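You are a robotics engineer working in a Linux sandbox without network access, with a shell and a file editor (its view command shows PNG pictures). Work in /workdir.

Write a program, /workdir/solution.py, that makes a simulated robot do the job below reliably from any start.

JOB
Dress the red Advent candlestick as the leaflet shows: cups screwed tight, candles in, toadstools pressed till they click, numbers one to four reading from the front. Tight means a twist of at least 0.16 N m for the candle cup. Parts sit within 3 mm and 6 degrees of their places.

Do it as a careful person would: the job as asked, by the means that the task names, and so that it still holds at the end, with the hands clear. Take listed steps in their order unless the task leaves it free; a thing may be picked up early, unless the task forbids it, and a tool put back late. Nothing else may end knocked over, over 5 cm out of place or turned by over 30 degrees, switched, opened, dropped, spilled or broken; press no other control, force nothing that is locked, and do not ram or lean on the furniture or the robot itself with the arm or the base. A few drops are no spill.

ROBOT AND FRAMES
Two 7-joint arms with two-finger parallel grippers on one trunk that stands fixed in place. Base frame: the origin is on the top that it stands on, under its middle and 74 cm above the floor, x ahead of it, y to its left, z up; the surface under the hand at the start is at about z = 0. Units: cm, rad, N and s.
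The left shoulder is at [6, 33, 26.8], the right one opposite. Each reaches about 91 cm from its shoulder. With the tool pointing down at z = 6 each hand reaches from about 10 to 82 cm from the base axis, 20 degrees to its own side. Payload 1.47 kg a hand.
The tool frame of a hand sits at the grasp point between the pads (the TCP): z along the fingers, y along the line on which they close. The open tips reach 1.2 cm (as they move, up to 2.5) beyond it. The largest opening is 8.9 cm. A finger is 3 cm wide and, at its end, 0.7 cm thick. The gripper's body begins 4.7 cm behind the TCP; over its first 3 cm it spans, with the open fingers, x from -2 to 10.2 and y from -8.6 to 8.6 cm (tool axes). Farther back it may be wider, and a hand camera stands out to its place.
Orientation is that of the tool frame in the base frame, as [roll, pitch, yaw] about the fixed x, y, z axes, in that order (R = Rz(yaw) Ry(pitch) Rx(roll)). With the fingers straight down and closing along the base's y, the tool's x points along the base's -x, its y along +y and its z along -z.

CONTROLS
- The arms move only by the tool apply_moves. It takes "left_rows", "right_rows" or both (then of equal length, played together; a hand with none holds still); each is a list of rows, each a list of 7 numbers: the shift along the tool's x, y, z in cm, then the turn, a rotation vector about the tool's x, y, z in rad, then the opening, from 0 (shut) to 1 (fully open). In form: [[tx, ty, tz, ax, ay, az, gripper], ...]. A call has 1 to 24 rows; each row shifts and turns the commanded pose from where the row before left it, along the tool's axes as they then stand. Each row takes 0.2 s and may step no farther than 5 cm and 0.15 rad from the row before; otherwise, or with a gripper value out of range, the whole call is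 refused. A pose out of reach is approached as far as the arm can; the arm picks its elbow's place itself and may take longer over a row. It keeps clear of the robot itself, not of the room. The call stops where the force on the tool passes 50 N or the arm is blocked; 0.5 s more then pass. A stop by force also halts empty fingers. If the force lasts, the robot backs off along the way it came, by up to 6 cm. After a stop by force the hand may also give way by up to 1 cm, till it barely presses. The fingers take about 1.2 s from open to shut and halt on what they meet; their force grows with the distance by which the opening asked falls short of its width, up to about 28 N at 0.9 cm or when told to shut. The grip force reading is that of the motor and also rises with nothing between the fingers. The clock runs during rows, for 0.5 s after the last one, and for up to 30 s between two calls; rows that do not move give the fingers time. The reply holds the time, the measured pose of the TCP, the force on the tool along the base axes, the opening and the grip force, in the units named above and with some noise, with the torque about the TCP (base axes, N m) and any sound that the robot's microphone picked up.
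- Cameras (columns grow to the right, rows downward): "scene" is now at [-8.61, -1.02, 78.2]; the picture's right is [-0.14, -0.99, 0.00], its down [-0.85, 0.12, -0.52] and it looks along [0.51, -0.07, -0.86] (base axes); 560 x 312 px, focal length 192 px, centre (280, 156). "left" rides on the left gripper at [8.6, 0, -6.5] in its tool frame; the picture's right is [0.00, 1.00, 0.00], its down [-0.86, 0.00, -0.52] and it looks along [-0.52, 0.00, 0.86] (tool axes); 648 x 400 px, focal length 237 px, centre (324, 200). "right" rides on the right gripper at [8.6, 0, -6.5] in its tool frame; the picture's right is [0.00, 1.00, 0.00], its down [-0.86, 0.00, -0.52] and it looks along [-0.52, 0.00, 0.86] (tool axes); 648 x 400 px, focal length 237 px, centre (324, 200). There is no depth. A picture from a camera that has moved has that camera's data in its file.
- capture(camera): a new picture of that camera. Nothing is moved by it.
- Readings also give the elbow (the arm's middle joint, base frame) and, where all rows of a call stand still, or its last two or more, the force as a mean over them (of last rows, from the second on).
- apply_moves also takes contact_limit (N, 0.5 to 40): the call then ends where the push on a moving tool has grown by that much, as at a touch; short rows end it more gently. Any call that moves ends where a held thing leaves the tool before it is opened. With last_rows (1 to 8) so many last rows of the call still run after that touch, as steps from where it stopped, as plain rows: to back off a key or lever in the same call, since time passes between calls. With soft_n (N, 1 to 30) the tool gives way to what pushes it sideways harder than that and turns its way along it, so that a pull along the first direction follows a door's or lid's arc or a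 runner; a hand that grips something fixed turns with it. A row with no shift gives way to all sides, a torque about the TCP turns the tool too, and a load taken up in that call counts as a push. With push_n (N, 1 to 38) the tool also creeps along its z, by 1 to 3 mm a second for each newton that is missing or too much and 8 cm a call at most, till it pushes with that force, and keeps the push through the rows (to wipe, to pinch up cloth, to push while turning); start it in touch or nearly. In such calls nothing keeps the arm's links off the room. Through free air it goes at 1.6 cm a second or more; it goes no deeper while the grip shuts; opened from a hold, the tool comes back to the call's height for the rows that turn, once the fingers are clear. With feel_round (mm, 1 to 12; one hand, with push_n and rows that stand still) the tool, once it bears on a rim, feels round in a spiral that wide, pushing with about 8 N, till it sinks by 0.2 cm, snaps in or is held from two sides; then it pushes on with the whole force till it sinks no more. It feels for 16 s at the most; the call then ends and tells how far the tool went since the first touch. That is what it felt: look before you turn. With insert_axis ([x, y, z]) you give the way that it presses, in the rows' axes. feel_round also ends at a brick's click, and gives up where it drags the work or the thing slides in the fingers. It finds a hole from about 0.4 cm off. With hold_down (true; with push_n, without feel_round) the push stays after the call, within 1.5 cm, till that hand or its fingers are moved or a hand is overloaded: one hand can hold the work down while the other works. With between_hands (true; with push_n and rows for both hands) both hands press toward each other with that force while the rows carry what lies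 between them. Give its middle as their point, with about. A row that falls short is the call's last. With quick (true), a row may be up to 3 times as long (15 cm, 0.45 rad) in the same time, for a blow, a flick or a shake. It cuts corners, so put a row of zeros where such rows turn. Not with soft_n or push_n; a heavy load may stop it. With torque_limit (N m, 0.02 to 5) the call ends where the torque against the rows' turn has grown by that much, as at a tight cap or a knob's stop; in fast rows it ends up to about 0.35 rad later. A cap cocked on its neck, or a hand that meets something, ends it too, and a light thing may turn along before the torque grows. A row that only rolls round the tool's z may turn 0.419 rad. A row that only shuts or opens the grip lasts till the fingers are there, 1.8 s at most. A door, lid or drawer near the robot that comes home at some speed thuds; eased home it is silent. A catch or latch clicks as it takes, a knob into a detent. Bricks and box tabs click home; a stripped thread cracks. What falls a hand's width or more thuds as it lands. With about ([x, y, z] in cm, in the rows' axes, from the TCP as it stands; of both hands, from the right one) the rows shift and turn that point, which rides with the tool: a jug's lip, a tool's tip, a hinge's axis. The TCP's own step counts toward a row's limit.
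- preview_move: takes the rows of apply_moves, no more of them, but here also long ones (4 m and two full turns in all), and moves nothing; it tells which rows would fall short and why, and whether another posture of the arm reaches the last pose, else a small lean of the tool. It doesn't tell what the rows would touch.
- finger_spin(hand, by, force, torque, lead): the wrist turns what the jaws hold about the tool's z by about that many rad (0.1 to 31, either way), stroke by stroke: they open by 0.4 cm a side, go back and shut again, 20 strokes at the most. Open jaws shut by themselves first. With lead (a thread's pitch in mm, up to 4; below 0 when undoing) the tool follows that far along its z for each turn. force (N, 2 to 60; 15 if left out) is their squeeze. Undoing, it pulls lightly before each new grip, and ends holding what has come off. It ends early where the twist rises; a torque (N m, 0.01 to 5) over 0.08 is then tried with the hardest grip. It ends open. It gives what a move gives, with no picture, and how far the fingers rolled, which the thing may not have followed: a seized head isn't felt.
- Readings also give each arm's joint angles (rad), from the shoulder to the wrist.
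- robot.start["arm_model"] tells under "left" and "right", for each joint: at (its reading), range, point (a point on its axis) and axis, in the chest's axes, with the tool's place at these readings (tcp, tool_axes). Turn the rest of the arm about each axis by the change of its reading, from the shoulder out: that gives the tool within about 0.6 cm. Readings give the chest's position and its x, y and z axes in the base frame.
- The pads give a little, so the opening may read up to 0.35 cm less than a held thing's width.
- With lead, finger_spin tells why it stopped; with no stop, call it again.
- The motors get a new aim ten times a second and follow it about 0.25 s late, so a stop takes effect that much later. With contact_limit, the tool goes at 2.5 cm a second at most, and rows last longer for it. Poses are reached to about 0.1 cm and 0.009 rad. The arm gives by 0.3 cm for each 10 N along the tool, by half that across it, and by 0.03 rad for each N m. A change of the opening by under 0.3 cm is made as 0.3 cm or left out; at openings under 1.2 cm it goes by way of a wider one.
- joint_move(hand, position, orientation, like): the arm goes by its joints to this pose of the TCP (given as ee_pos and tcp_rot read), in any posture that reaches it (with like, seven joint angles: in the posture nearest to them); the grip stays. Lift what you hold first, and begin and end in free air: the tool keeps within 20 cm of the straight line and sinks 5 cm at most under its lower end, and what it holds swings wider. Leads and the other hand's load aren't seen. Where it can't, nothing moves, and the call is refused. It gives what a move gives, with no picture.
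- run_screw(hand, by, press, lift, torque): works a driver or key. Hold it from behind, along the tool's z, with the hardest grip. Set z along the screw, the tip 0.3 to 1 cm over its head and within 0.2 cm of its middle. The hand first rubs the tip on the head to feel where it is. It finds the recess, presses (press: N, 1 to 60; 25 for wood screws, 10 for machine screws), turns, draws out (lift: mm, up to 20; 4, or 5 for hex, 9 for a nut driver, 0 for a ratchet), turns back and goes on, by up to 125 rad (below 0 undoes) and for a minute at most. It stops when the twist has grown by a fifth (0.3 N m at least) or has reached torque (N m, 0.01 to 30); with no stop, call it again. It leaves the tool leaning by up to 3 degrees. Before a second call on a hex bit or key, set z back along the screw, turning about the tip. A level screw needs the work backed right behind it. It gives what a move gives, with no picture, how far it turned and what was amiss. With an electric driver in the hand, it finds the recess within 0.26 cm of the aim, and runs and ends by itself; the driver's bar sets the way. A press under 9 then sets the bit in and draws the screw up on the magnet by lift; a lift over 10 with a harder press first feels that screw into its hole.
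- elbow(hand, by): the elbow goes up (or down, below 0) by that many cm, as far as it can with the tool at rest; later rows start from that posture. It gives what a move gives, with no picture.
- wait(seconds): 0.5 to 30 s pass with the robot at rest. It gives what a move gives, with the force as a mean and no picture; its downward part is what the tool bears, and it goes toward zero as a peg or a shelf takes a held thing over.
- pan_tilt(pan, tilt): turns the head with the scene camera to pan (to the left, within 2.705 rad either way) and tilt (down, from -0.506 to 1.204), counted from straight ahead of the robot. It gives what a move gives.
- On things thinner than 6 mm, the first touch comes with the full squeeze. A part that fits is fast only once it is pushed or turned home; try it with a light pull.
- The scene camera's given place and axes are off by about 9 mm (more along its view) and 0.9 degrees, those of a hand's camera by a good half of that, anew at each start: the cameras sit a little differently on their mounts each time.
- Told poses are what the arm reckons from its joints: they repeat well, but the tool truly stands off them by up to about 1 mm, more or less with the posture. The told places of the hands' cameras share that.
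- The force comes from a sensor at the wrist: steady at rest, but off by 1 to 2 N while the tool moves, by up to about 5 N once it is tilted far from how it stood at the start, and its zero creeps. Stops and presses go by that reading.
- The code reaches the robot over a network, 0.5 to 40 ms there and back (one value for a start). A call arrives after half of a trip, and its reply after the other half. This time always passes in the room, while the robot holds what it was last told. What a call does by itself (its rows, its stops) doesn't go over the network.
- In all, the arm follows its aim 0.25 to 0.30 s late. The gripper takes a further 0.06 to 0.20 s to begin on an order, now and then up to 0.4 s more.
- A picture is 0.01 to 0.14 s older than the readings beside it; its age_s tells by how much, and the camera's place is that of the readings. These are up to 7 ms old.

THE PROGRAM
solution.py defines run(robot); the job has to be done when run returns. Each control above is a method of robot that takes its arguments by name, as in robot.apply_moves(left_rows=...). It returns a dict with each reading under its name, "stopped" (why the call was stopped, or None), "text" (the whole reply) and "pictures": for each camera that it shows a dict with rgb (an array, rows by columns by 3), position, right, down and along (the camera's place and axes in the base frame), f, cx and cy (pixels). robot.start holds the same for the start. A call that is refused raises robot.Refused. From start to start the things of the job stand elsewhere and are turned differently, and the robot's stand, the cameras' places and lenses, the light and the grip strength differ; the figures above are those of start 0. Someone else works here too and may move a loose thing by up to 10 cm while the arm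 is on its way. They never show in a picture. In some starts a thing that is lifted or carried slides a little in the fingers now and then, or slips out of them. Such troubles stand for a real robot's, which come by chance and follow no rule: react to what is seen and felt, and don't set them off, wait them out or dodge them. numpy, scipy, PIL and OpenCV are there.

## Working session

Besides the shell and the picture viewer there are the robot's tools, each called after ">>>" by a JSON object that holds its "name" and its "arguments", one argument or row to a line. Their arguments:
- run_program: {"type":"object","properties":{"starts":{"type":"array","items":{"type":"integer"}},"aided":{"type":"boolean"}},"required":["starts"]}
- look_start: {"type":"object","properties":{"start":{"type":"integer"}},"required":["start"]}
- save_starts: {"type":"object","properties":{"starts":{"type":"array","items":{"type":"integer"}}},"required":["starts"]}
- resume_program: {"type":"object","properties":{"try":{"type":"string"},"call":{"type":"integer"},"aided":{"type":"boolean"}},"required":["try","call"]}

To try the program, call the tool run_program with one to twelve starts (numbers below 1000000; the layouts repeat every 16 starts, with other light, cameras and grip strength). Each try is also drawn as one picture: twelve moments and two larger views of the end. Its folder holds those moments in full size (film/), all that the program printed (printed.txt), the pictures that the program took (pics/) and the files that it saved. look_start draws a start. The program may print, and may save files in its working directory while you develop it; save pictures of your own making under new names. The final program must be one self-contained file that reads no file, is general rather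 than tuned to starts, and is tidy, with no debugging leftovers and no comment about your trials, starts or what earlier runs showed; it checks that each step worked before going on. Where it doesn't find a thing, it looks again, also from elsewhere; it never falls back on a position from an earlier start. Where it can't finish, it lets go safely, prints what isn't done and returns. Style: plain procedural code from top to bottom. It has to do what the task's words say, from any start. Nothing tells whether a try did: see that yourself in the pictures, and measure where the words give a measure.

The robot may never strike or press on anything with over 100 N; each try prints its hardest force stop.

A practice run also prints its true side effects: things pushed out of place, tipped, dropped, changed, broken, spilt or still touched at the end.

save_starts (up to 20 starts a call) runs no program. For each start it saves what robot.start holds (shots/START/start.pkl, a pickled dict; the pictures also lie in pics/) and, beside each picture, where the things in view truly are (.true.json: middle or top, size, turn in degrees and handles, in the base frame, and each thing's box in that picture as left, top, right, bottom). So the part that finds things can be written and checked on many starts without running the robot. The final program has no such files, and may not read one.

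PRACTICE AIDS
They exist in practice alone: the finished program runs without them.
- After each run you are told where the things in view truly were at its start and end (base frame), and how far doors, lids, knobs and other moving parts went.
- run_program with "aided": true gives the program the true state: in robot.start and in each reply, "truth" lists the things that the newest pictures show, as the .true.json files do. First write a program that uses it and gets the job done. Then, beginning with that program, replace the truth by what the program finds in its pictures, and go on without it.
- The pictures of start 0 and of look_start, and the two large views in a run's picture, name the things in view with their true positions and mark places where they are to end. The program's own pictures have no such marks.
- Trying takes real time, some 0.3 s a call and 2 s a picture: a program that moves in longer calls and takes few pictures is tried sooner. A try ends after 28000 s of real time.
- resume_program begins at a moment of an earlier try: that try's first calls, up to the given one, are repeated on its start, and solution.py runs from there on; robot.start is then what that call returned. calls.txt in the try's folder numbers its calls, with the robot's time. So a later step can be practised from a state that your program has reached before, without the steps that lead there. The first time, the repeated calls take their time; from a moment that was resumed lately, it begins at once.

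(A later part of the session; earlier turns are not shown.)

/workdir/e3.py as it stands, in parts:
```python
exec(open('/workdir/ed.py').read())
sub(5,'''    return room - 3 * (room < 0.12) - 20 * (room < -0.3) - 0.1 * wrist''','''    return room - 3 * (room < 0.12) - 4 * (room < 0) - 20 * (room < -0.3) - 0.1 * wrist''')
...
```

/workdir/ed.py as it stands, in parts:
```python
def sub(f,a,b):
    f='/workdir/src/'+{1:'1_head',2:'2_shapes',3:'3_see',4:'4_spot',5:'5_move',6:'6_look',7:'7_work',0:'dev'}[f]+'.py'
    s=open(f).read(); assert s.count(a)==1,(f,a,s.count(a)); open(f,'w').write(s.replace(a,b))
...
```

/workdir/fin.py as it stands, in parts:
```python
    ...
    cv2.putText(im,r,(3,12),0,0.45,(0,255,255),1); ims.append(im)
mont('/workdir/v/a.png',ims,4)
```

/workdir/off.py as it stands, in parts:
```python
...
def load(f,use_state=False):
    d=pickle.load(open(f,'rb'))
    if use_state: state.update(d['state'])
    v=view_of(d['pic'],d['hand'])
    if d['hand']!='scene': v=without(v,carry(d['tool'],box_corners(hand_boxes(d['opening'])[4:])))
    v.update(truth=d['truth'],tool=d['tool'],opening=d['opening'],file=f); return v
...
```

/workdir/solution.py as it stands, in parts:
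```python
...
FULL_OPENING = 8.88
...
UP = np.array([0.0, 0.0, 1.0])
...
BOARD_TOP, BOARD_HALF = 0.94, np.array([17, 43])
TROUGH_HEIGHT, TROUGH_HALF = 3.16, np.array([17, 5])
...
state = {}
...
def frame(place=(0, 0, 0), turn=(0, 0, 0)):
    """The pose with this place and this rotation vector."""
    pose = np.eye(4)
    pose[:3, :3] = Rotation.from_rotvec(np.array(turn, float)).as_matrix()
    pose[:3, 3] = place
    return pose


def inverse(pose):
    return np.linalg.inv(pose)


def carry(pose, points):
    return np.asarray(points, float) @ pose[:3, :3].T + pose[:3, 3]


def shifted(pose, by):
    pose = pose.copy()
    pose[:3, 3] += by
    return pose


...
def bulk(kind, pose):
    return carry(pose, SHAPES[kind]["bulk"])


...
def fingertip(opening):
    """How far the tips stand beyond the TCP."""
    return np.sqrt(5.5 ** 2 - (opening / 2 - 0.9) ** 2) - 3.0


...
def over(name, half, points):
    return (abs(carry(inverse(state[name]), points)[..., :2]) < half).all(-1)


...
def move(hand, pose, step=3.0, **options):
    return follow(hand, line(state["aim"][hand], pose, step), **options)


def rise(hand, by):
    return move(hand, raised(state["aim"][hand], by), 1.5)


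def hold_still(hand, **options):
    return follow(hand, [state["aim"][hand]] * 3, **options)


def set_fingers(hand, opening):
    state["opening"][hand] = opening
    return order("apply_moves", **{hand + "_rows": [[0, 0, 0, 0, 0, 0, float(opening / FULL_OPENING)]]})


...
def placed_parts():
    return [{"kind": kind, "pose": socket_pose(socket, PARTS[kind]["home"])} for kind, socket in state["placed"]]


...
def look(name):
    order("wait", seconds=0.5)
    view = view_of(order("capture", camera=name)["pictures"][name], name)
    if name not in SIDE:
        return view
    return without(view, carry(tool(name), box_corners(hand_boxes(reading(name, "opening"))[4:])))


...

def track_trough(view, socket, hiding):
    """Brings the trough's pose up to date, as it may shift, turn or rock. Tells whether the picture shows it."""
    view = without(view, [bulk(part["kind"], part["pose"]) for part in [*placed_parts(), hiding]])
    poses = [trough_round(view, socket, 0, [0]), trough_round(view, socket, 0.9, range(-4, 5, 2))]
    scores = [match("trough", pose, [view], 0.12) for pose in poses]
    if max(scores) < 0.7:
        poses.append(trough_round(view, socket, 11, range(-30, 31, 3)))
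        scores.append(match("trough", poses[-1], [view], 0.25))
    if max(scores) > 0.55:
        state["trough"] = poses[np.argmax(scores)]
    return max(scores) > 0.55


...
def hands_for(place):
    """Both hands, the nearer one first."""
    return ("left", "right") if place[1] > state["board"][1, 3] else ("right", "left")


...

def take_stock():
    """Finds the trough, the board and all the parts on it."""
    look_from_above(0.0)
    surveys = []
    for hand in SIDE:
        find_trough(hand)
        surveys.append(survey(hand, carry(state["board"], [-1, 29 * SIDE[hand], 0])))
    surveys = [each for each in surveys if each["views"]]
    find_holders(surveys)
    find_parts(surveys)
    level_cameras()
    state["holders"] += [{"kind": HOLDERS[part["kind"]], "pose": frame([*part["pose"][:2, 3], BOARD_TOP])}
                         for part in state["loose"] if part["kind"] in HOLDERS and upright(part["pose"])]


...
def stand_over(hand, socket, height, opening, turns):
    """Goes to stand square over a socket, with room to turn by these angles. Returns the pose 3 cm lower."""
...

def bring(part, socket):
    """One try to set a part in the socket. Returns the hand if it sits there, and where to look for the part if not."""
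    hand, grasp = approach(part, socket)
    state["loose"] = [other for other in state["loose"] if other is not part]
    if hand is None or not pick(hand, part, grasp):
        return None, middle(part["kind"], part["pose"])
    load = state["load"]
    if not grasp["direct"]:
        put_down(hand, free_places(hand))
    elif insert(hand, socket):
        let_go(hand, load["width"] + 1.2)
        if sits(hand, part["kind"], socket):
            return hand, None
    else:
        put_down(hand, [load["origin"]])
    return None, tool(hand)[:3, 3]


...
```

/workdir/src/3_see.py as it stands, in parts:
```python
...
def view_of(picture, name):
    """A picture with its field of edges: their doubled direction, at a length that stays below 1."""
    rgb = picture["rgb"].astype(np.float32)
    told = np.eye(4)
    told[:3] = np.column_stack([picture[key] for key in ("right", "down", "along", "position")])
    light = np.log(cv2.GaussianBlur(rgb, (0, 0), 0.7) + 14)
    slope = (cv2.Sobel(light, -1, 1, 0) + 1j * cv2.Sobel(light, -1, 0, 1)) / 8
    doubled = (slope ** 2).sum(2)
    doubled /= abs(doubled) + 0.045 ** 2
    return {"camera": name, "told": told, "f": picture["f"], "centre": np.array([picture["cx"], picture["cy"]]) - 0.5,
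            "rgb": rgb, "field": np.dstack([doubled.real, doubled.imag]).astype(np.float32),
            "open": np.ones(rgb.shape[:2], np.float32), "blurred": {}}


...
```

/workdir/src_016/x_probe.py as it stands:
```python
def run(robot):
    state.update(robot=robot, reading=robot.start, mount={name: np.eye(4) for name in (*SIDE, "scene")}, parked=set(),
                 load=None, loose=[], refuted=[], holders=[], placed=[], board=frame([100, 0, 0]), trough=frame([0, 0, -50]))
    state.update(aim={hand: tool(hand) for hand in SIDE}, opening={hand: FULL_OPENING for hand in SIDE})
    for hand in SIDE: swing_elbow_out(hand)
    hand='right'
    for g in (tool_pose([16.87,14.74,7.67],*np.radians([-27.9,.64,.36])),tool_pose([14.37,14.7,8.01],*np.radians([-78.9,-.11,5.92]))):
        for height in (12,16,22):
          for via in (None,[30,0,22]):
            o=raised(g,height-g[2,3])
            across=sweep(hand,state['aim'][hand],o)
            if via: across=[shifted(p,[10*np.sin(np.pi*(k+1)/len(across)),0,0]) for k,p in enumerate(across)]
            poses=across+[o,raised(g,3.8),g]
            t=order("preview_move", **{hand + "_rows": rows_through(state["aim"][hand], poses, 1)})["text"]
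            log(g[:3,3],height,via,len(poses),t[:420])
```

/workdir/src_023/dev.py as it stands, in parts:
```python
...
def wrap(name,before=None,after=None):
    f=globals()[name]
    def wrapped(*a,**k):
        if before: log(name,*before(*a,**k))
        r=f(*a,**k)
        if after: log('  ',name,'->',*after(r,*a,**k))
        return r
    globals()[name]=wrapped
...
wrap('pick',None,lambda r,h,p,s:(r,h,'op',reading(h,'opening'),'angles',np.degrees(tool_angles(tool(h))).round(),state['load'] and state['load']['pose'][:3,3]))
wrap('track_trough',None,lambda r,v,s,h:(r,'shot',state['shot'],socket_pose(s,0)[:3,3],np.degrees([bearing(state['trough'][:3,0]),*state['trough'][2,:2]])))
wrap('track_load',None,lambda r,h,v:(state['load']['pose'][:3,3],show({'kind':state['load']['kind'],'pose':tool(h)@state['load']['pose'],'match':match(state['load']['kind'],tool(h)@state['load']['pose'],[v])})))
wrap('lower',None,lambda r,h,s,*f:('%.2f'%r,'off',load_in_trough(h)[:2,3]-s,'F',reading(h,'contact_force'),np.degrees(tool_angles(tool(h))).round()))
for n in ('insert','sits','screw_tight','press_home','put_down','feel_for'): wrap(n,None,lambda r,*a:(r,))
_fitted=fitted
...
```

>>> {"name": "run_program", "arguments": {
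  "starts": [96,97,98,99,100,101,102,103,104,105,106,107],
  "aided": false
}}

```text
start 96: the program ran to its end; ended at 1288 s after 632 calls; force stops 0; side effects: none; picture: runs/024_start96/film.png
truly, at the start (base frame, cm): candle trough middle [33.5, -8.0, 3.1], turned 135.0 degrees; advent candle middle [40.0, 18.5, 6.9], turned -90.0 degrees; advent candle middle [40.0, 27.0, 6.9], turned -90.0 degrees; advent candle middle [47.5, 18.5, 6.9], turned -90.0 degrees; advent candle middle [47.5, 27.0, 6.9], turned -90.0 degrees; number one sign middle [32.0, -41.0, 4.2], turned -90.0 degrees; number two sign middle [24.5, -32.5, 4.2], turned -90.0 degrees; number three sign middle [24.5, -41.0, 4.2], turned -90.0 degrees; number four sign middle [32.0, -32.5, 4.2], turned -90.0 degrees; candle cup middle [22.6, 19.2, 2.8], turned -105.0 degrees; candle cup middle [24.5, 27.0, 2.8], turned -90.0 degrees; candle cup middle [31.7, 20.3, 2.8], turned -16.0 degrees; candle cup middle [32.0, 27.0, 2.8], turned -90.0 degrees; wooden toadstool middle [40.5, -29.5, 3.6], turned -90.0 degrees; wooden toadstool middle [40.5, -36.5, 3.6], turned -90.0 degrees; wooden toadstool middle [37.0, -45.9, 2.4], turned -142.0 degrees
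truly, at the end (base frame, cm): candle trough middle [33.4, -7.9, 3.1], turned 135.0 degrees; advent candle middle [40.9, -18.3, 11.7], turned -120.0 degrees; advent candle middle [29.0, -6.3, 11.7], turned -138.0 degrees; advent candle middle [35.0, -12.4, 11.7], turned -136.0 degrees; advent candle middle [23.2, -0.4, 11.7], turned -135.0 degrees; number two sign middle [38.5, -8.8, 6.0], turned 134.0 degrees; number three sign middle [32.6, -2.8, 6.0], turned 135.0 degrees; number four sign middle [26.7, 3.2, 6.0], turned 134.0 degrees; candle cup middle [34.9, -12.3, 6.0], turned -114.0 degrees; candle cup middle [29.0, -6.4, 6.0], turned -129.0 degrees; candle cup middle [40.8, -18.3, 6.0], turned -24.0 degrees; candle cup middle [23.1, -0.4, 6.0], turned -173.0 degrees; wooden toadstool middle [34.3, -7.1, 5.5], turned -105.0 degrees; wooden toadstool middle [28.4, -1.1, 5.5], turned 117.0 degrees
The candlestick is dressed.

start 97: the program ran to its end; ended at 1637 s after 869 calls; force stops 0; side effects: none; picture: runs/024_start97/film.png
truly, at the start (base frame, cm): candle trough middle [33.6, 8.9, 3.1], turned 123.0 degrees; advent candle middle [39.6, 29.9, 6.9], turned -90.0 degrees; advent candle middle [39.5, 38.4, 6.9], turned -90.0 degrees; advent candle middle [47.1, 29.9, 6.9], turned -90.0 degrees; advent candle middle [47.0, 38.4, 6.9], turned -90.0 degrees; number one sign middle [32.0, -29.7, 4.2], turned -90.0 degrees; number two sign middle [24.4, -21.2, 4.2], turned -90.0 degrees; number three sign middle [24.5, -29.7, 4.2], turned -90.0 degrees; number four sign middle [31.9, -21.2, 4.2], turned -90.0 degrees; candle cup middle [24.1, 29.8, 2.8], turned -90.0 degrees; candle cup middle [24.6, 36.5, 2.8], turned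 -117.0 degrees; candle cup middle [31.6, 29.8, 2.8], turned -90.0 degrees; candle cup middle [31.5, 38.3, 2.8], turned -90.0 degrees; wooden toadstool middle [40.4, -18.1, 3.6], turned -90.0 degrees; wooden toadstool middle [41.1, -23.3, 2.4], turned 148.0 degrees; wooden toadstool middle [40.5, -32.1, 3.6], turned -90.0 degrees
truly, at the end (base frame, cm): candle trough middle [33.5, 9.1, 3.1], turned 124.0 degrees; advent candle middle [38.8, -2.4, 11.7], turned -130.0 degrees; advent candle middle [29.5, 11.5, 11.7], turned -144.0 degrees; advent candle middle [34.2, 4.5, 11.7], turned -131.0 degrees; advent candle middle [24.9, 18.5, 11.7], turned -143.0 degrees; number one sign middle [43.0, 0.3, 6.0], turned 124.0 degrees; number two sign middle [38.3, 7.3, 6.0], turned 124.0 degrees; number three sign middle [33.6, 14.3, 6.0], turned 124.0 degrees; number four sign middle [29.0, 21.3, 6.0], turned 124.0 degrees; candle cup middle [34.2, 4.5, 6.0], turned -124.0 degrees; candle cup middle [29.5, 11.5, 6.0], turned -168.0 degrees; candle cup middle [38.8, -2.5, 6.0], turned -93.0 degrees; candle cup middle [24.9, 18.5, 6.0], turned -32.0 degrees; wooden toadstool middle [39.2, 2.8, 5.5], turned -26.0 degrees; wooden toadstool middle [29.8, 16.8, 5.4], turned 52.0 degrees; wooden toadstool middle [34.5, 9.8, 5.4], turned 34.0 degrees
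The candlestick is dressed.

start 98: the program ran to its end; ended at 1292 s after 673 calls; force stops 0; side effects: none; picture: runs/024_start98/film.png
truly, at the start (base frame, cm): candle trough middle [19.9, 0.2, 3.1], turned -101.0 degrees; advent candle middle [39.2, 30.0, 6.9], turned -90.0 degrees; advent candle middle [39.2, 38.5, 6.9], turned -90.0 degrees; advent candle middle [46.7, 30.0, 6.9], turned -90.0 degrees; advent candle middle [46.7, 38.5, 6.9], turned -90.0 degrees; number one sign middle [31.4, -29.5, 4.2], turned -90.0 degrees; number two sign middle [23.9, -21.0, 4.2], turned -90.0 degrees; number three sign middle [23.9, -29.5, 4.2], turned -90.0 degrees; number four sign middle [31.4, -21.0, 4.2], turned -90.0 degrees; candle cup middle [23.7, 30.0, 2.8], turned -90.0 degrees; candle cup middle [23.7, 38.5, 2.8], turned -90.0 degrees; candle cup middle [31.2, 30.0, 2.8], turned -90.0 degrees; candle cup middle [30.5, 36.9, 2.8], turned -95.0 degrees; wooden toadstool middle [39.9, -18.0, 3.6], turned -90.0 degrees; wooden toadstool middle [39.9, -25.0, 3.6], turned -90.0 degrees; wooden toadstool middle [39.9, -32.0, 3.6], turned -90.0 degrees
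truly, at the end (base frame, cm): candle trough middle [20.0, 0.3, 3.1], turned -100.0 degrees; advent candle middle [24.3, 12.3, 11.7], turned -139.0 degrees; advent candle middle [21.3, -4.3, 11.7], turned -173.0 degrees; advent candle middle [22.8, 4.0, 11.7], turned -145.0 degrees; advent candle middle [19.7, -12.5, 11.7], turned -175.0 degrees; number one sign middle [19.4, 13.2, 6.0], turned -100.0 degrees; number two sign middle [17.8, 4.9, 6.0], turned -101.0 degrees; number three sign middle [16.4, -3.3, 6.0], turned -101.0 degrees; number four sign middle [14.8, -11.6, 6.0], turned -100.0 degrees; candle cup middle [24.3, 12.3, 6.0], turned -123.0 degrees; candle cup middle [21.2, -4.2, 6.0], turned -168.0 degrees; candle cup middle [22.8, 4.0, 6.0], turned -108.0 degrees; candle cup middle [19.7, -12.5, 6.0], turned 162.0 degrees; wooden toadstool middle [20.4, 8.7, 5.4], turned -70.0 degrees; wooden toadstool middle [18.9, 0.5, 5.4], turned -56.0 degrees; wooden toadstool middle [17.3, -7.8, 5.4], turned -10.0 degrees
The candlestick is dressed.

start 99: the program ran to its end; ended at 1194 s after 570 calls; force stops 0; side effects: none; picture: runs/024_start99/film.png
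truly, at the start (base frame, cm): candle trough middle [20.7, -7.2, 3.1], turned -75.0 degrees; advent candle middle [39.9, 20.7, 6.9], turned -92.0 degrees; advent candle middle [40.1, 29.2, 6.9], turned -92.0 degrees; advent candle middle [47.4, 20.5, 6.9], turned -92.0 degrees; advent candle middle [47.6, 29.0, 6.9], turned -92.0 degrees; number one sign middle [30.0, -38.5, 4.2], turned -92.0 degrees; number two sign middle [22.8, -29.8, 4.2], turned -92.0 degrees; number three sign middle [22.5, -38.2, 4.2], turned -92.0 degrees; number four sign middle [30.3, -30.0, 4.2], turned -92.0 degrees; candle cup middle [24.4, 21.2, 2.8], turned -92.0 degrees; candle cup middle [25.9, 31.2, 2.8], turned 0.0 degrees; candle cup middle [31.3, 19.2, 2.8], turned 148.0 degrees; candle cup middle [32.1, 29.5, 2.8], turned -92.0 degrees; wooden toadstool middle [38.8, -27.3, 3.6], turned -92.0 degrees; wooden toadstool middle [38.6, -34.3, 3.6], turned -92.0 degrees; wooden toadstool middle [38.4, -41.3, 3.6], turned -92.0 degrees
truly, at the end (base frame, cm): candle trough middle [20.8, -7.0, 3.1], turned -75.0 degrees; advent candle middle [19.5, 5.7, 11.7], turned -140.0 degrees; advent candle middle [23.8, -10.5, 11.7], turned -152.0 degrees; advent candle middle [21.7, -2.4, 11.7], turned -137.0 degrees; advent candle middle [25.9, -18.6, 11.7], turned -167.0 degrees; number one sign middle [14.6, 4.4, 6.0], turned -75.0 degrees; number two sign middle [16.8, -3.7, 6.0], turned -75.0 degrees; number three sign middle [18.9, -11.8, 6.0], turned -76.0 degrees; number four sign middle [21.1, -19.9, 6.0], turned -75.0 degrees; candle cup middle [21.6, -2.4, 6.0], turned -119.0 degrees; candle cup middle [23.8, -10.5, 6.0], turned -53.0 degrees; candle cup middle [19.5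, 5.7, 6.0], turned 122.0 degrees; candle cup middle [25.9, -18.6, 6.0], turned 167.0 degrees; wooden toadstool middle [17.4, 0.8, 5.5], turned -2.0 degrees; wooden toadstool middle [19.6, -7.3, 5.4], turned 43.0 degrees; wooden toadstool middle [21.7, -15.4, 5.4], turned 43.0 degrees
The candlestick is dressed.

start 100: the program ran to its end; ended at 1342 s after 698 calls; force stops 0; side effects: none; picture: runs/024_start100/film.png
truly, at the start (base frame, cm): candle trough middle [28.9, -0.3, 2.9], turned -176.0 degrees; advent candle middle [38.7, 27.2, 6.9], turned -90.0 degrees; advent candle middle [38.7, 35.7, 6.9], turned -90.0 degrees; advent candle middle [46.2, 27.2, 6.9], turned -90.0 degrees; advent candle middle [46.2, 35.7, 6.9], turned -90.0 degrees; number one sign middle [30.6, -32.3, 4.2], turned -90.0 degrees; number two sign middle [23.2, -23.7, 4.2], turned -90.0 degrees; number three sign middle [23.1, -32.2, 4.2], turned -90.0 degrees; number four sign middle [30.7, -23.8, 4.2], turned -90.0 degrees; candle cup middle [24.7, 28.9, 2.8], turned 6.0 degrees; candle cup middle [23.2, 35.8, 2.8], turned -90.0 degrees; candle cup middle [30.7, 27.2, 2.8], turned -90.0 degrees; candle cup middle [30.7, 35.7, 2.8], turned -90.0 degrees; wooden toadstool middle [36.3, -20.2, 2.4], turned -99.0 degrees; wooden toadstool middle [39.1, -27.8, 3.6], turned -90.0 degrees; wooden toadstool middle [39.1, -34.8, 3.6], turned -90.0 degrees
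truly, at the end (base frame, cm): candle trough middle [28.8, -0.2, 2.9], turned -177.0 degrees; advent candle middle [41.4, -1.5, 11.7], turned -116.0 degrees; advent candle middle [24.6, -2.5, 11.5], turned -146.0 degrees; advent candle middle [33.0, -2.0, 11.6], turned -131.0 degrees; advent candle middle [16.2, -3.0, 11.5], turned -162.0 degrees; number two sign middle [32.8, 3.0, 5.9], turned -177.0 degrees; number three sign middle [24.4, 2.5, 5.8], turned -176.0 degrees; number four sign middle [16.0, 2.0, 5.7], turned -176.0 degrees; candle cup middle [33.1, -2.0, 5.9], turned -33.0 degrees; candle cup middle [16.3, -3.0, 5.8], turned -139.0 degrees; candle cup middle [41.4, -1.5, 6.0], turned -95.0 degrees; candle cup middle [24.7, -2.5, 5.9], turned -168.0 degrees; wooden toadstool middle [20.3, 0.5, 5.3], turned 166.0 degrees; wooden toadstool middle [37.1, 1.5, 5.4], turned -147.0 degrees; wooden toadstool middle [28.7, 1.0, 5.4], turned -99.0 degrees
The candlestick is dressed.

start 101: the program ran to its end; ended at 1263 s after 657 calls; force stops 0; side effects: none; picture: runs/024_start101/film.png
truly, at the start (base frame, cm): candle trough middle [18.8, 5.3, 3.1], turned 77.0 degrees; advent candle middle [39.8, 28.9, 6.9], turned -93.0 degrees; advent candle middle [40.2, 37.4, 6.9], turned -93.0 degrees; advent candle middle [47.3, 28.5, 6.9], turned -93.0 degrees; advent candle middle [47.7, 37.0, 6.9], turned -93.0 degrees; number one sign middle [29.0, -30.2, 4.2], turned -93.0 degrees; number two sign middle [21.9, -21.3, 4.2], turned -93.0 degrees; number three sign middle [21.5, -29.8, 4.2], turned -93.0 degrees; number four sign middle [29.4, -21.7, 4.2], turned -93.0 degrees; candle cup middle [24.3, 29.6, 2.8], turned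 -93.0 degrees; candle cup middle [24.7, 38.1, 2.8], turned -93.0 degrees; candle cup middle [31.5, 27.4, 2.8], turned 117.0 degrees; candle cup middle [33.4, 36.8, 2.8], turned 105.0 degrees; wooden toadstool middle [38.0, -19.1, 3.6], turned -93.0 degrees; wooden toadstool middle [37.7, -26.1, 3.6], turned -93.0 degrees; wooden toadstool middle [37.4, -33.1, 3.6], turned -93.0 degrees
truly, at the end (base frame, cm): candle trough middle [18.0, 5.5, 2.9], turned 78.0 degrees; advent candle middle [12.3, -6.3, 11.0], turned -180.0 degrees; advent candle middle [15.9, 10.1, 11.3], turned -166.0 degrees; advent candle middle [14.2, 1.9, 11.1], turned 176.0 degrees; advent candle middle [17.7, 18.3, 11.4], turned -151.0 degrees; number one sign middle [17.8, -7.5, 6.0], turned 78.0 degrees; number two sign middle [19.6, 0.7, 6.1], turned 78.0 degrees; number three sign middle [21.4, 9.0, 6.2], turned 78.0 degrees; number four sign middle [23.2, 17.2, 6.3], turned 77.0 degrees; candle cup middle [13.0, -6.4, 5.4], turned -142.0 degrees; candle cup middle [16.6, 10.0, 5.7], turned -171.0 degrees; candle cup middle [14.8, 1.8, 5.5], turned 78.0 degrees; candle cup middle [18.4, 18.2, 5.8], turned 79.0 degrees; wooden toadstool middle [17.1, -3.0, 5.3], turned -59.0 degrees; wooden toadstool middle [18.9, 5.2, 5.4], turned -29.0 degrees; wooden toadstool middle [20.7, 13.4, 5.5], turned -21.0 degrees
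The candlestick is dressed.

start 102: the program ran to its end; ended at 1273 s after 644 calls; force stops 0; side effects: none; picture: runs/024_start102/film.png
truly, at the start (base frame, cm): candle trough middle [31.0, 5.7, 3.1], turned -73.0 degrees; advent candle middle [39.6, 29.0, 6.9], turned -91.0 degrees; advent candle middle [39.7, 37.5, 6.9], turned -91.0 degrees; advent candle middle [47.1, 28.9, 6.9], turned -91.0 degrees; advent candle middle [47.2, 37.4, 6.9], turned -91.0 degrees; number one sign middle [30.9, -30.4, 4.2], turned -91.0 degrees; number two sign middle [23.5, -21.8, 4.2], turned -91.0 degrees; number three sign middle [23.4, -30.3, 4.2], turned -91.0 degrees; number four sign middle [31.0, -21.9, 4.2], turned -91.0 degrees; candle cup middle [24.1, 29.2, 2.8], turned -91.0 degrees; candle cup middle [24.7, 36.9, 2.8], turned 124.0 degrees; candle cup middle [31.6, 29.1, 2.8], turned -91.0 degrees; candle cup middle [31.7, 37.6, 2.8], turned -91.0 degrees; wooden toadstool middle [39.6, -19.0, 3.6], turned -91.0 degrees; wooden toadstool middle [39.7, -23.6, 2.4], turned -4.0 degrees; wooden toadstool middle [39.4, -33.0, 3.6], turned -91.0 degrees
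truly, at the end (base frame, cm): candle trough middle [31.0, 5.7, 3.1], turned -73.0 degrees; advent candle middle [29.3, 18.3, 11.7], turned -119.0 degrees; advent candle middle [34.2, 2.3, 11.7], turned -148.0 degrees; advent candle middle [31.7, 10.3, 11.7], turned -134.0 degrees; advent candle middle [36.6, -5.8, 11.7], turned -158.0 degrees; number one sign middle [24.5, 16.9, 6.0], turned -73.0 degrees; number two sign middle [26.9, 8.8, 6.0], turned -73.0 degrees; number three sign middle [29.4, 0.8, 6.0], turned -73.0 degrees; number four sign middle [31.9, -7.2, 6.0], turned -73.0 degrees; candle cup middle [29.3, 18.3, 6.0], turned -96.0 degrees; candle cup middle [34.2, 2.3, 6.0], turned 73.0 degrees; candle cup middle [31.7, 10.3, 6.0], turned -83.0 degrees; candle cup middle [36.7, -5.8, 6.0], turned -176.0 degrees; wooden toadstool middle [27.4, 13.4, 5.5], turned -59.0 degrees; wooden toadstool middle [32.4, -2.7, 5.5], turned -178.0 degrees; wooden toadstool middle [29.9, 5.3, 5.4], turned 16.0 degrees
The candlestick is dressed.

start 103: the program ran to its end; ended at 1408 s after 747 calls; force stops 0; side effects: none; picture: runs/024_start103/film.png
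truly, at the start (base frame, cm): candle trough middle [31.8, 0.3, 3.1], turned -20.0 degrees; advent candle middle [39.9, 30.8, 6.9], turned -91.0 degrees; advent candle middle [40.1, 39.3, 6.9], turned -91.0 degrees; advent candle middle [47.4, 30.7, 6.9], turned -91.0 degrees; advent candle middle [47.6, 39.2, 6.9], turned -91.0 degrees; number one sign middle [30.9, -28.5, 4.2], turned -91.0 degrees; number two sign middle [23.6, -19.9, 4.2], turned -91.0 degrees; number three sign middle [23.4, -28.4, 4.2], turned -91.0 degrees; number four sign middle [31.1, -20.0, 4.2], turned -91.0 degrees; candle cup middle [24.4, 31.1, 2.8], turned -91.0 degrees; candle cup middle [24.6, 39.6, 2.8], turned -91.0 degrees; candle cup middle [33.6, 29.3, 2.8], turned 33.0 degrees; candle cup middle [31.6, 38.4, 2.8], turned -158.0 degrees; wooden toadstool middle [39.6, -17.2, 3.6], turned -91.0 degrees; wooden toadstool middle [39.5, -24.2, 3.6], turned -91.0 degrees; wooden toadstool middle [39.4, -31.2, 3.6], turned -91.0 degrees
truly, at the end (base frame, cm): candle trough middle [31.9, 0.4, 3.1], turned -20.0 degrees; advent candle middle [20.7, 6.5, 11.7], turned -156.0 degrees; advent candle middle [36.5, 0.9, 11.7], turned -153.0 degrees; advent candle middle [28.6, 3.7, 11.7], turned -140.0 degrees; advent candle middle [44.4, -1.9, 11.7], turned -140.0 degrees; number one sign middle [19.0, 1.8, 6.0], turned -20.0 degrees; number two sign middle [26.9, -1.0, 6.0], turned -20.0 degrees; number three sign middle [34.9, -3.8, 6.0], turned -20.0 degrees; number four sign middle [42.7, -6.6, 6.0], turned -19.0 degrees; candle cup middle [20.7, 6.5, 6.0], turned -148.0 degrees; candle cup middle [44.4, -1.9, 6.0], turned -151.0 degrees; candle cup middle [28.6, 3.7, 6.0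], turned 124.0 degrees; candle cup middle [36.5, 0.9, 6.0], turned 115.0 degrees; wooden toadstool middle [23.6, 2.1, 5.5], turned -171.0 degrees; wooden toadstool middle [31.5, -0.7, 5.4], turned -155.0 degrees; wooden toadstool middle [39.4, -3.5, 5.4], turned -111.0 degrees
The candlestick is dressed.

start 104: the program ran to its end; ended at 1612 s after 869 calls; force stops 0; side effects: none; picture: runs/024_start104/film.png
truly, at the start (base frame, cm): candle trough middle [25.2, -1.8, 3.1], turned -102.0 degrees; advent candle middle [39.3, 24.2, 6.9], turned -91.0 degrees; advent candle middle [39.4, 32.7, 6.9], turned -91.0 degrees; advent candle middle [46.8, 24.1, 6.9], turned -91.0 degrees; advent candle middle [46.9, 32.6, 6.9], turned -91.0 degrees; number one sign middle [30.6, -35.2, 4.2], turned -91.0 degrees; number two sign middle [23.2, -26.6, 4.2], turned -91.0 degrees; number three sign middle [23.1, -35.1, 4.2], turned -91.0 degrees; number four sign middle [30.7, -26.7, 4.2], turned -91.0 degrees; candle cup middle [23.8, 24.4, 2.8], turned -91.0 degrees; candle cup middle [23.9, 32.9, 2.8], turned -91.0 degrees; candle cup middle [31.3, 24.3, 2.8], turned -91.0 degrees; candle cup middle [32.6, 33.0, 2.8], turned 80.0 degrees; wooden toadstool middle [39.2, -23.8, 3.6], turned -91.0 degrees; wooden toadstool middle [40.7, -29.2, 2.4], turned -26.0 degrees; wooden toadstool middle [40.3, -35.8, 2.1], turned 96.0 degrees
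truly, at the end (base frame, cm): candle trough middle [25.2, -1.8, 3.1], turned -102.0 degrees; advent candle middle [29.9, 10.1, 11.7], turned -118.0 degrees; advent candle middle [26.2, -6.3, 11.7], turned -148.0 degrees; advent candle middle [28.0, 2.0, 11.7], turned -133.0 degrees; advent candle middle [24.4, -14.5, 11.7], turned -163.0 degrees; number one sign middle [25.0, 11.2, 6.0], turned -102.0 degrees; number two sign middle [23.2, 3.0, 6.0], turned -102.0 degrees; number three sign middle [21.4, -5.2, 6.0], turned -102.0 degrees; number four sign middle [19.5, -13.4, 6.0], turned -102.0 degrees; candle cup middle [29.8, 10.1, 6.0], turned -95.0 degrees; candle cup middle [26.2, -6.3, 6.0], turned -113.0 degrees; candle cup middle [28.0, 1.9, 6.0], turned -95.0 degrees; candle cup middle [24.4, -14.5, 6.0], turned -15.0 degrees; wooden toadstool middle [25.8, 6.7, 5.4], turned -73.0 degrees; wooden toadstool middle [24.0, -1.5, 5.5], turned 167.0 degrees; wooden toadstool middle [22.2, -9.7, 5.5], turned -9.0 degrees
The candlestick is dressed.

start 105: the program ran to its end; ended at 1281 s after 633 calls; force stops 0; side effects: none; picture: runs/024_start105/film.png
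truly, at the start (base frame, cm): candle trough middle [26.8, 6.2, 2.9], turned 152.0 degrees; advent candle middle [39.3, 30.8, 6.9], turned -89.0 degrees; advent candle middle [39.1, 39.3, 6.9], turned -89.0 degrees; advent candle middle [46.8, 31.0, 6.9], turned -89.0 degrees; advent candle middle [46.6, 39.5, 6.9], turned -89.0 degrees; number one sign middle [32.6, -28.8, 4.2], turned -89.0 degrees; number two sign middle [24.9, -20.5, 4.2], turned -89.0 degrees; number three sign middle [25.1, -29.0, 4.2], turned -89.0 degrees; number four sign middle [32.4, -20.3, 4.2], turned -89.0 degrees; candle cup middle [23.3, 29.1, 2.8], turned 149.0 degrees; candle cup middle [22.4, 37.5, 2.8], turned 3.0 degrees; candle cup middle [31.3, 30.7, 2.8], turned -89.0 degrees; candle cup middle [32.2, 37.3, 2.8], turned 77.0 degrees; wooden toadstool middle [40.8, -17.1, 3.6], turned -89.0 degrees; wooden toadstool middle [41.0, -24.1, 3.6], turned -89.0 degrees; wooden toadstool middle [38.4, -30.8, 2.4], turned -93.0 degrees
truly, at the end (base frame, cm): candle trough middle [26.7, 6.3, 2.9], turned 152.0 degrees; advent candle middle [36.8, -1.4, 11.7], turned -132.0 degrees; advent candle middle [22.0, 6.6, 11.5], turned -162.0 degrees; advent candle middle [29.4, 2.6, 11.6], turned -147.0 degrees; advent candle middle [14.6, 10.5, 11.4], turned -177.0 degrees; number one sign middle [39.2, 3.1, 6.0], turned 152.0 degrees; number two sign middle [31.8, 7.0, 5.9], turned 152.0 degrees; number three sign middle [24.4, 11.0, 5.8], turned 152.0 degrees; number four sign middle [17.0, 15.0, 5.7], turned 152.0 degrees; candle cup middle [36.9, -1.4, 6.0], turned 127.0 degrees; candle cup middle [22.0, 6.6, 5.8], turned -78.0 degrees; candle cup middle [29.5, 2.6, 5.9],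 turned -128.0 degrees; candle cup middle [14.6, 10.5, 5.8], turned 29.0 degrees; wooden toadstool middle [34.7, 3.4, 5.4], turned -162.0 degrees; wooden toadstool middle [27.3, 7.4, 5.3], turned 17.0 degrees; wooden toadstool middle [19.9, 11.4, 5.3], turned 135.0 degrees
The candlestick is dressed.

start 106: the program ran to its end; ended at 1260 s after 618 calls; force stops 0; side effects: none; picture: runs/024_start106/film.png
truly, at the start (base frame, cm): candle trough middle [32.5, 4.9, 3.1], turned -137.0 degrees; advent candle middle [39.7, 28.8, 6.9], turned -91.0 degrees; advent candle middle [39.8, 37.3, 6.9], turned -91.0 degrees; advent candle middle [47.2, 28.7, 6.9], turned -91.0 degrees; advent candle middle [47.3, 37.2, 6.9], turned -91.0 degrees; number one sign middle [31.1, -30.6, 4.2], turned -91.0 degrees; number two sign middle [23.7, -22.0, 4.2], turned -91.0 degrees; number three sign middle [23.6, -30.5, 4.2], turned -91.0 degrees; number four sign middle [31.2, -22.1, 4.2], turned -91.0 degrees; candle cup middle [24.2, 29.0, 2.8], turned -91.0 degrees; candle cup middle [24.3, 37.5, 2.8], turned -91.0 degrees; candle cup middle [31.7, 28.9, 2.8], turned -91.0 degrees; candle cup middle [31.8, 37.4, 2.8], turned -91.0 degrees; wooden toadstool middle [39.7, -19.2, 3.6], turned -91.0 degrees; wooden toadstool middle [39.7, -26.2, 3.6], turned -91.0 degrees; wooden toadstool middle [39.6, -33.2, 3.6], turned -91.0 degrees
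truly, at the end (base frame, cm): candle trough middle [32.4, 5.1, 3.1], turned -136.0 degrees; advent candle middle [42.8, 12.4, 11.7], turned -120.0 degrees; advent candle middle [30.7, 0.7, 11.7], turned -137.0 degrees; advent candle middle [36.8, 6.6, 11.7], turned -137.0 degrees; advent candle middle [24.8, -5.2, 11.7], turned -152.0 degrees; number one sign middle [39.4, 16.0, 6.0], turned -136.0 degrees; number two sign middle [33.3, 10.1, 6.0], turned -136.0 degrees; number three sign middle [27.3, 4.3, 6.0], turned -136.0 degrees; number four sign middle [21.3, -1.6, 6.0], turned -136.0 degrees; candle cup middle [36.8, 6.6, 6.0], turned -125.0 degrees; candle cup middle [24.7, -5.1, 6.0], turned -159.0 degrees; candle cup middle [42.8, 12.4, 6.0], turned -70.0 degrees; candle cup middle [30.8, 0.7, 6.0], turned -154.0 degrees; wooden toadstool middle [37.6, 11.8, 5.4], turned -91.0 degrees; wooden toadstool middle [31.6, 5.9, 5.4], turned -91.0 degrees; wooden toadstool middle [25.5, 0.1, 5.4], turned -46.0 degrees
The candlestick is dressed.

start 107: the program ran to its end; ended at 1341 s after 696 calls; force stops 0; side effects: none; picture: runs/024_start107/film.png
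truly, at the start (base frame, cm): candle trough middle [26.0, -3.9, 2.9], turned 163.0 degrees; advent candle middle [40.0, 28.5, 6.9], turned -90.0 degrees; advent candle middle [40.0, 37.0, 6.9], turned -90.0 degrees; advent candle middle [47.5, 28.5, 6.9], turned -90.0 degrees; advent candle middle [47.5, 37.0, 6.9], turned -90.0 degrees; number one sign middle [32.0, -31.0, 4.2], turned -90.0 degrees; number two sign middle [24.5, -22.5, 4.2], turned -90.0 degrees; number three sign middle [24.5, -31.0, 4.2], turned -90.0 degrees; number four sign middle [32.0, -22.5, 4.2], turned -90.0 degrees; candle cup middle [24.5, 28.5, 2.8], turned -90.0 degrees; candle cup middle [25.7, 35.4, 2.8], turned 148.0 degrees; candle cup middle [33.6, 28.4, 2.8], turned -130.0 degrees; candle cup middle [33.8, 35.9, 2.8], turned 100.0 degrees; wooden toadstool middle [40.5, -19.5, 3.6], turned -90.0 degrees; wooden toadstool middle [38.5, -22.1, 2.4], turned 114.0 degrees; wooden toadstool middle [40.5, -33.5, 3.6], turned -90.0 degrees
truly, at the end (base frame, cm): candle trough middle [25.8, -3.5, 2.9], turned 161.0 degrees; advent candle middle [37.1, -9.4, 11.7], turned -139.0 degrees; advent candle middle [21.1, -4.0, 11.5], turned -153.0 degrees; advent candle middle [29.1, -6.7, 11.6], turned -154.0 degrees; advent candle middle [13.2, -1.4, 11.4], turned -169.0 degrees; number two sign middle [30.8, -2.0, 5.9], turned 161.0 degrees; number three sign middle [22.8, 0.7, 5.8], turned 161.0 degrees; number four sign middle [14.8, 3.4, 5.7], turned 161.0 degrees; candle cup middle [37.1, -9.4, 6.0], turned -109.0 degrees; candle cup middle [29.2, -6.7, 5.9], turned 92.0 degrees; candle cup middle [21.2, -4.0, 5.8], turned -38.0 degrees; candle cup middle [13.2, -1.3, 5.7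], turned -16.0 degrees; wooden toadstool middle [34.2, -5.0, 5.4], turned 176.0 degrees; wooden toadstool middle [18.3, 0.3, 5.2], turned 175.0 degrees; wooden toadstool middle [26.2, -2.4, 5.4], turned -108.0 degrees
The candlestick is dressed.
```

```bash
cd /workdir && ls runs/024_start96 && cat > fin2.py <<'E'
import sys,glob,json,numpy as np,cv2
# args: run:x,y,yaw ...
ims=[]
for a in sys.argv[1:]:
    r,t=a.split(':'); x,y,yaw=map(float,t.split(',')); c,s=np.cos(np.radians(yaw)),np.sin(np.radians(yaw))
    fs=sorted(glob.glob(f'/workdir/runs/{r}/pics/*.json'),key=lambda f:int(f.split('/')[-1].split('_')[0]))[-4:]
    f=max(fs,key=lambda f:np.dot(json.load(open(f))['along'],[-s,c,0])); j=json.load(open(f))
    P=np.array([[x+c*u-s*v,y+s*u+c*v,w] for u in(-17,17) for v in(-5,5) for w in(1,17.5)])-j['position']
    L=P@np.array([j['right'],j['down'],j['along']]).T; p=j['f']*L[:,:2]/np.maximum(L[:,2:],1)+[j['cx'],j['cy']]
    x0,y0=np.maximum(p.min(0),0).astype(int); x1,y1=np.minimum(p.max(0),[648,400]).astype(int)
    im=cv2.imread(f[:-4]+'png')[y0:y1,x0:x1][::-1,::-1]; im=(255*(im/255)**0.7).astype(np.uint8)
    k=min(500/im.shape[1],330/im.shape[0]); im=cv2.resize(np.ascontiguousarray(im),None,fx=k,fy=k,interpolation=cv2.INTER_CUBIC)
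    o=np.zeros((332,502,3),np.uint8); o[:im.shape[0],:im.shape[1]]=im; cv2.putText(o,r,(3,14),0,0.5,(0,255,255),1); ims.append(o)
while len(ims)%3: ims.append(ims[0]*0)
cv2.imwrite('/workdir/v/a.png',np.vstack([np.hstack(ims[i:i+3]) for i in range(0,len(ims),3)]))
E
python fin2.py 024_start96:33.4,-7.9,135 024_start97:33.5,9.1,124 024_start98:20,0.3,-100 024_start99:20.8,-7,-75 024_start100:28.8,-0.2,-177 024_start101:18,5.5,78 024_start102:31,5.7,-73 024_start103:31.9,0.4,-20 024_start104:25.2,-1.8,-102 024_start105:26.7,6.3,152 024_start106:32.4,5.1,-136 024_start107:25.8,-3.5,161
```

```text
calls.txt
film
film.png
pics
printed.txt
solution.py
```

View /workdir/v/a.png

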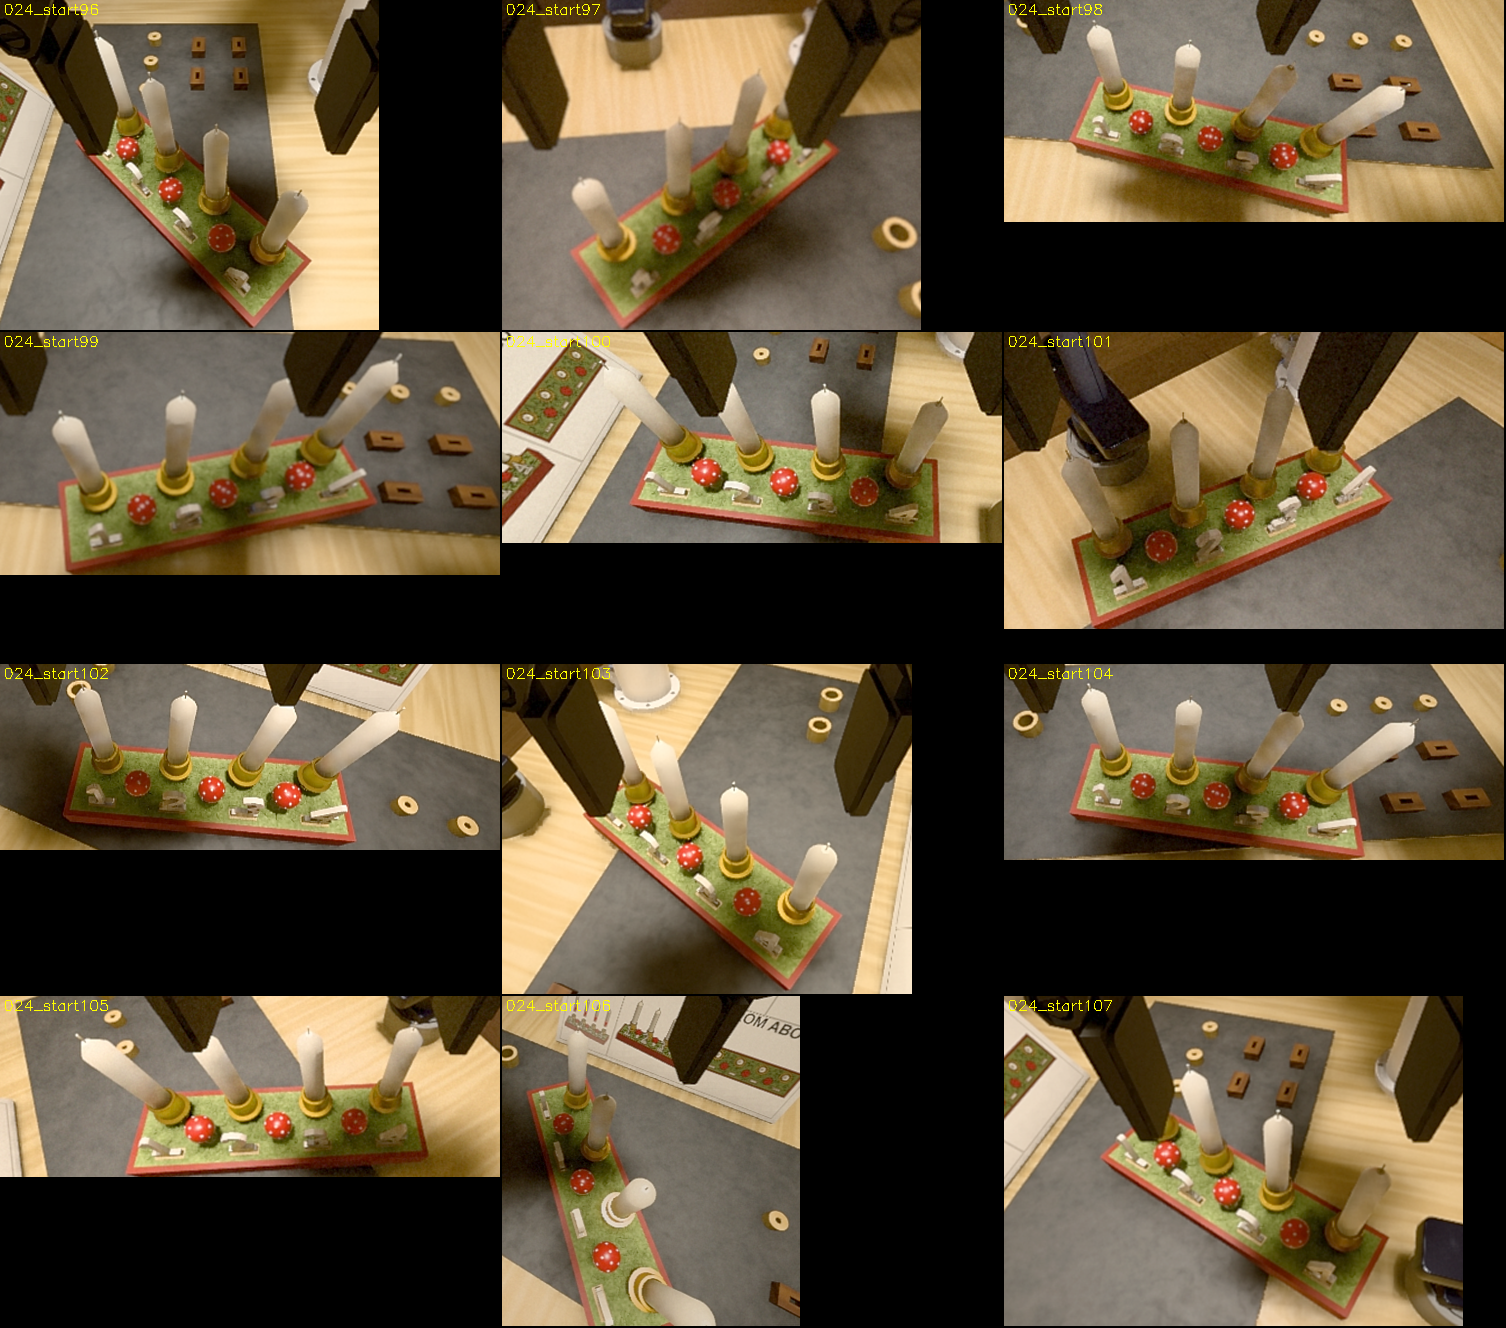

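```bash
cd /workdir && ls runs/024_start101/film | tail -3; python - <<'E'
import glob,cv2,numpy as np
fs=sorted(glob.glob('runs/024_start96/pics/*.png'),key=lambda f:int(f.split('/')[-1].split('_')[0]))[-4:]
a=[cv2.imread(f) for f in fs[:4]]
top=np.hstack([a[0],a[2]])
f=cv2.imread('runs/024_start101/film.png'); print(f.shape)
h=f.shape[0]; b=f[int(h*0.55):]; b=cv2.resize(b,(top.shape[1],int(b.shape[0]*top.shape[1]/b.shape[1])))
cv2.imwrite('v/a.png',np.vstack([top,b]))
E
```

```text
09_804s.png
10_1043s.png
11_1263s.png
(1000, 1280, 3)
```

View /workdir/v/a.png

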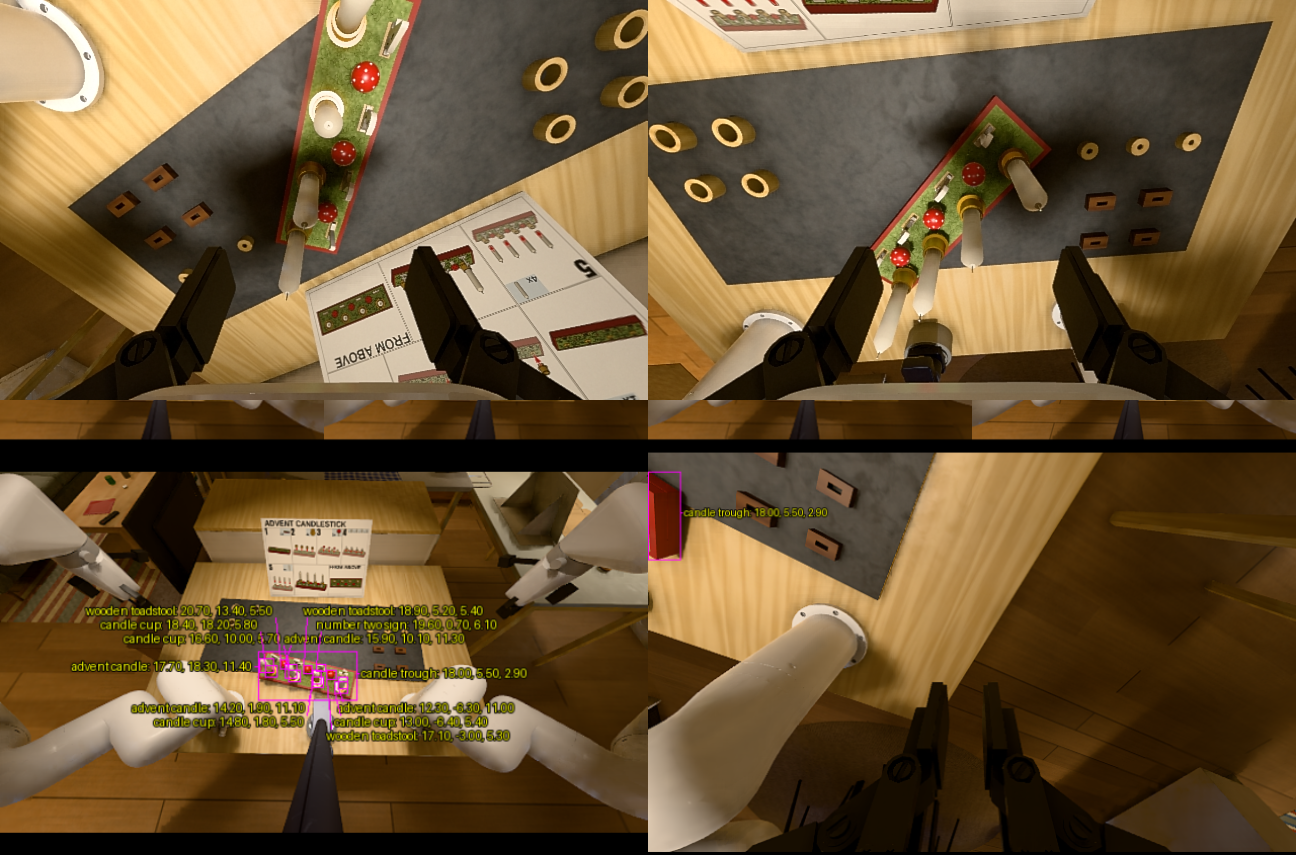

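```bash
cd /workdir && cp -r src src_024 && cp solution.py solution_024.py && python - <<'E'
exec(open('/workdir/ed.py').read())
sub(6,'def track_trough(view, socket, hiding):','def track_trough(view, socket, *hiding):')
sub(6,'[*placed_parts(), hiding]','[*placed_parts(), *hiding]')
sub(7,'''def bring(part, socket):''','''def footing():
    """How far within the board's near edge the weight of the dressed trough will bear, at the least."""
    return BOARD_HALF[0] + carry(inverse(state["board"]) @ state["trough"], [[0, 0, 0], [0, 2, 0]])[:, 0].min()


def steady_trough():
    """Draws a trough that would tip over the board's edge a little further on, with the shut fingers on its moss."""
    inward, wanted = state["board"][:3, 0], min(2.0, footing() + 3.5)
    for _ in range(3):
        way = (wanted - footing()) * inward
        others = np.concatenate([bulk(thing["kind"], thing["pose"]) for thing in state["holders"] + state["loose"]])
        if footing() > wanted - 1 or over("trough", TROUGH_HALF + 0.5, others - way).any():
            return
        hand, spot = hands_for(state["trough"][:3, 3])[0], 2.5 * inward @ state["trough"][:3, :2]
        goal = stand_over(hand, spot, fingertip(0) + 1, 0, [0])
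        if move(hand, goal @ frame(2 * UP), 0.17, contact_limit=3)["stopped"]:
            hold_still(hand, push_n=8)
            move(hand, shifted(state["aim"][hand], way), 0.25, push_n=8)
        rise(hand, 9)
        set_fingers(hand, FULL_OPENING)
        if not track_trough(look(hand), spot):
            return


def bring(part, socket):''')
sub(7,'''        take_stock()
''','''        take_stock()
        steady_trough()
''')
sub(0,"lambda r,v,s,h:(r,'shot'","lambda r,v,s,*h:(r,'shot'")
sub(0,"for n in ('insert',","wrap('steady_trough',lambda:(footing(),state['trough'][:3,3],state['board'][:3,3]),lambda r:(footing(),state['trough'][:3,3],[(t['centre'],t['tilt'],t['yaw']) for t in state.get('truth') or [] if 'trough' in t['name']]))\nfor n in ('insert',")
E
echo 'JOBS_ALL=JOBS
def fit_part(kind,socket): raise RuntimeError("probe ends")' > src/x_probe.py; ./mk.sh src/dev.py src/x_probe.py
```

```text
1429 solution.py
```

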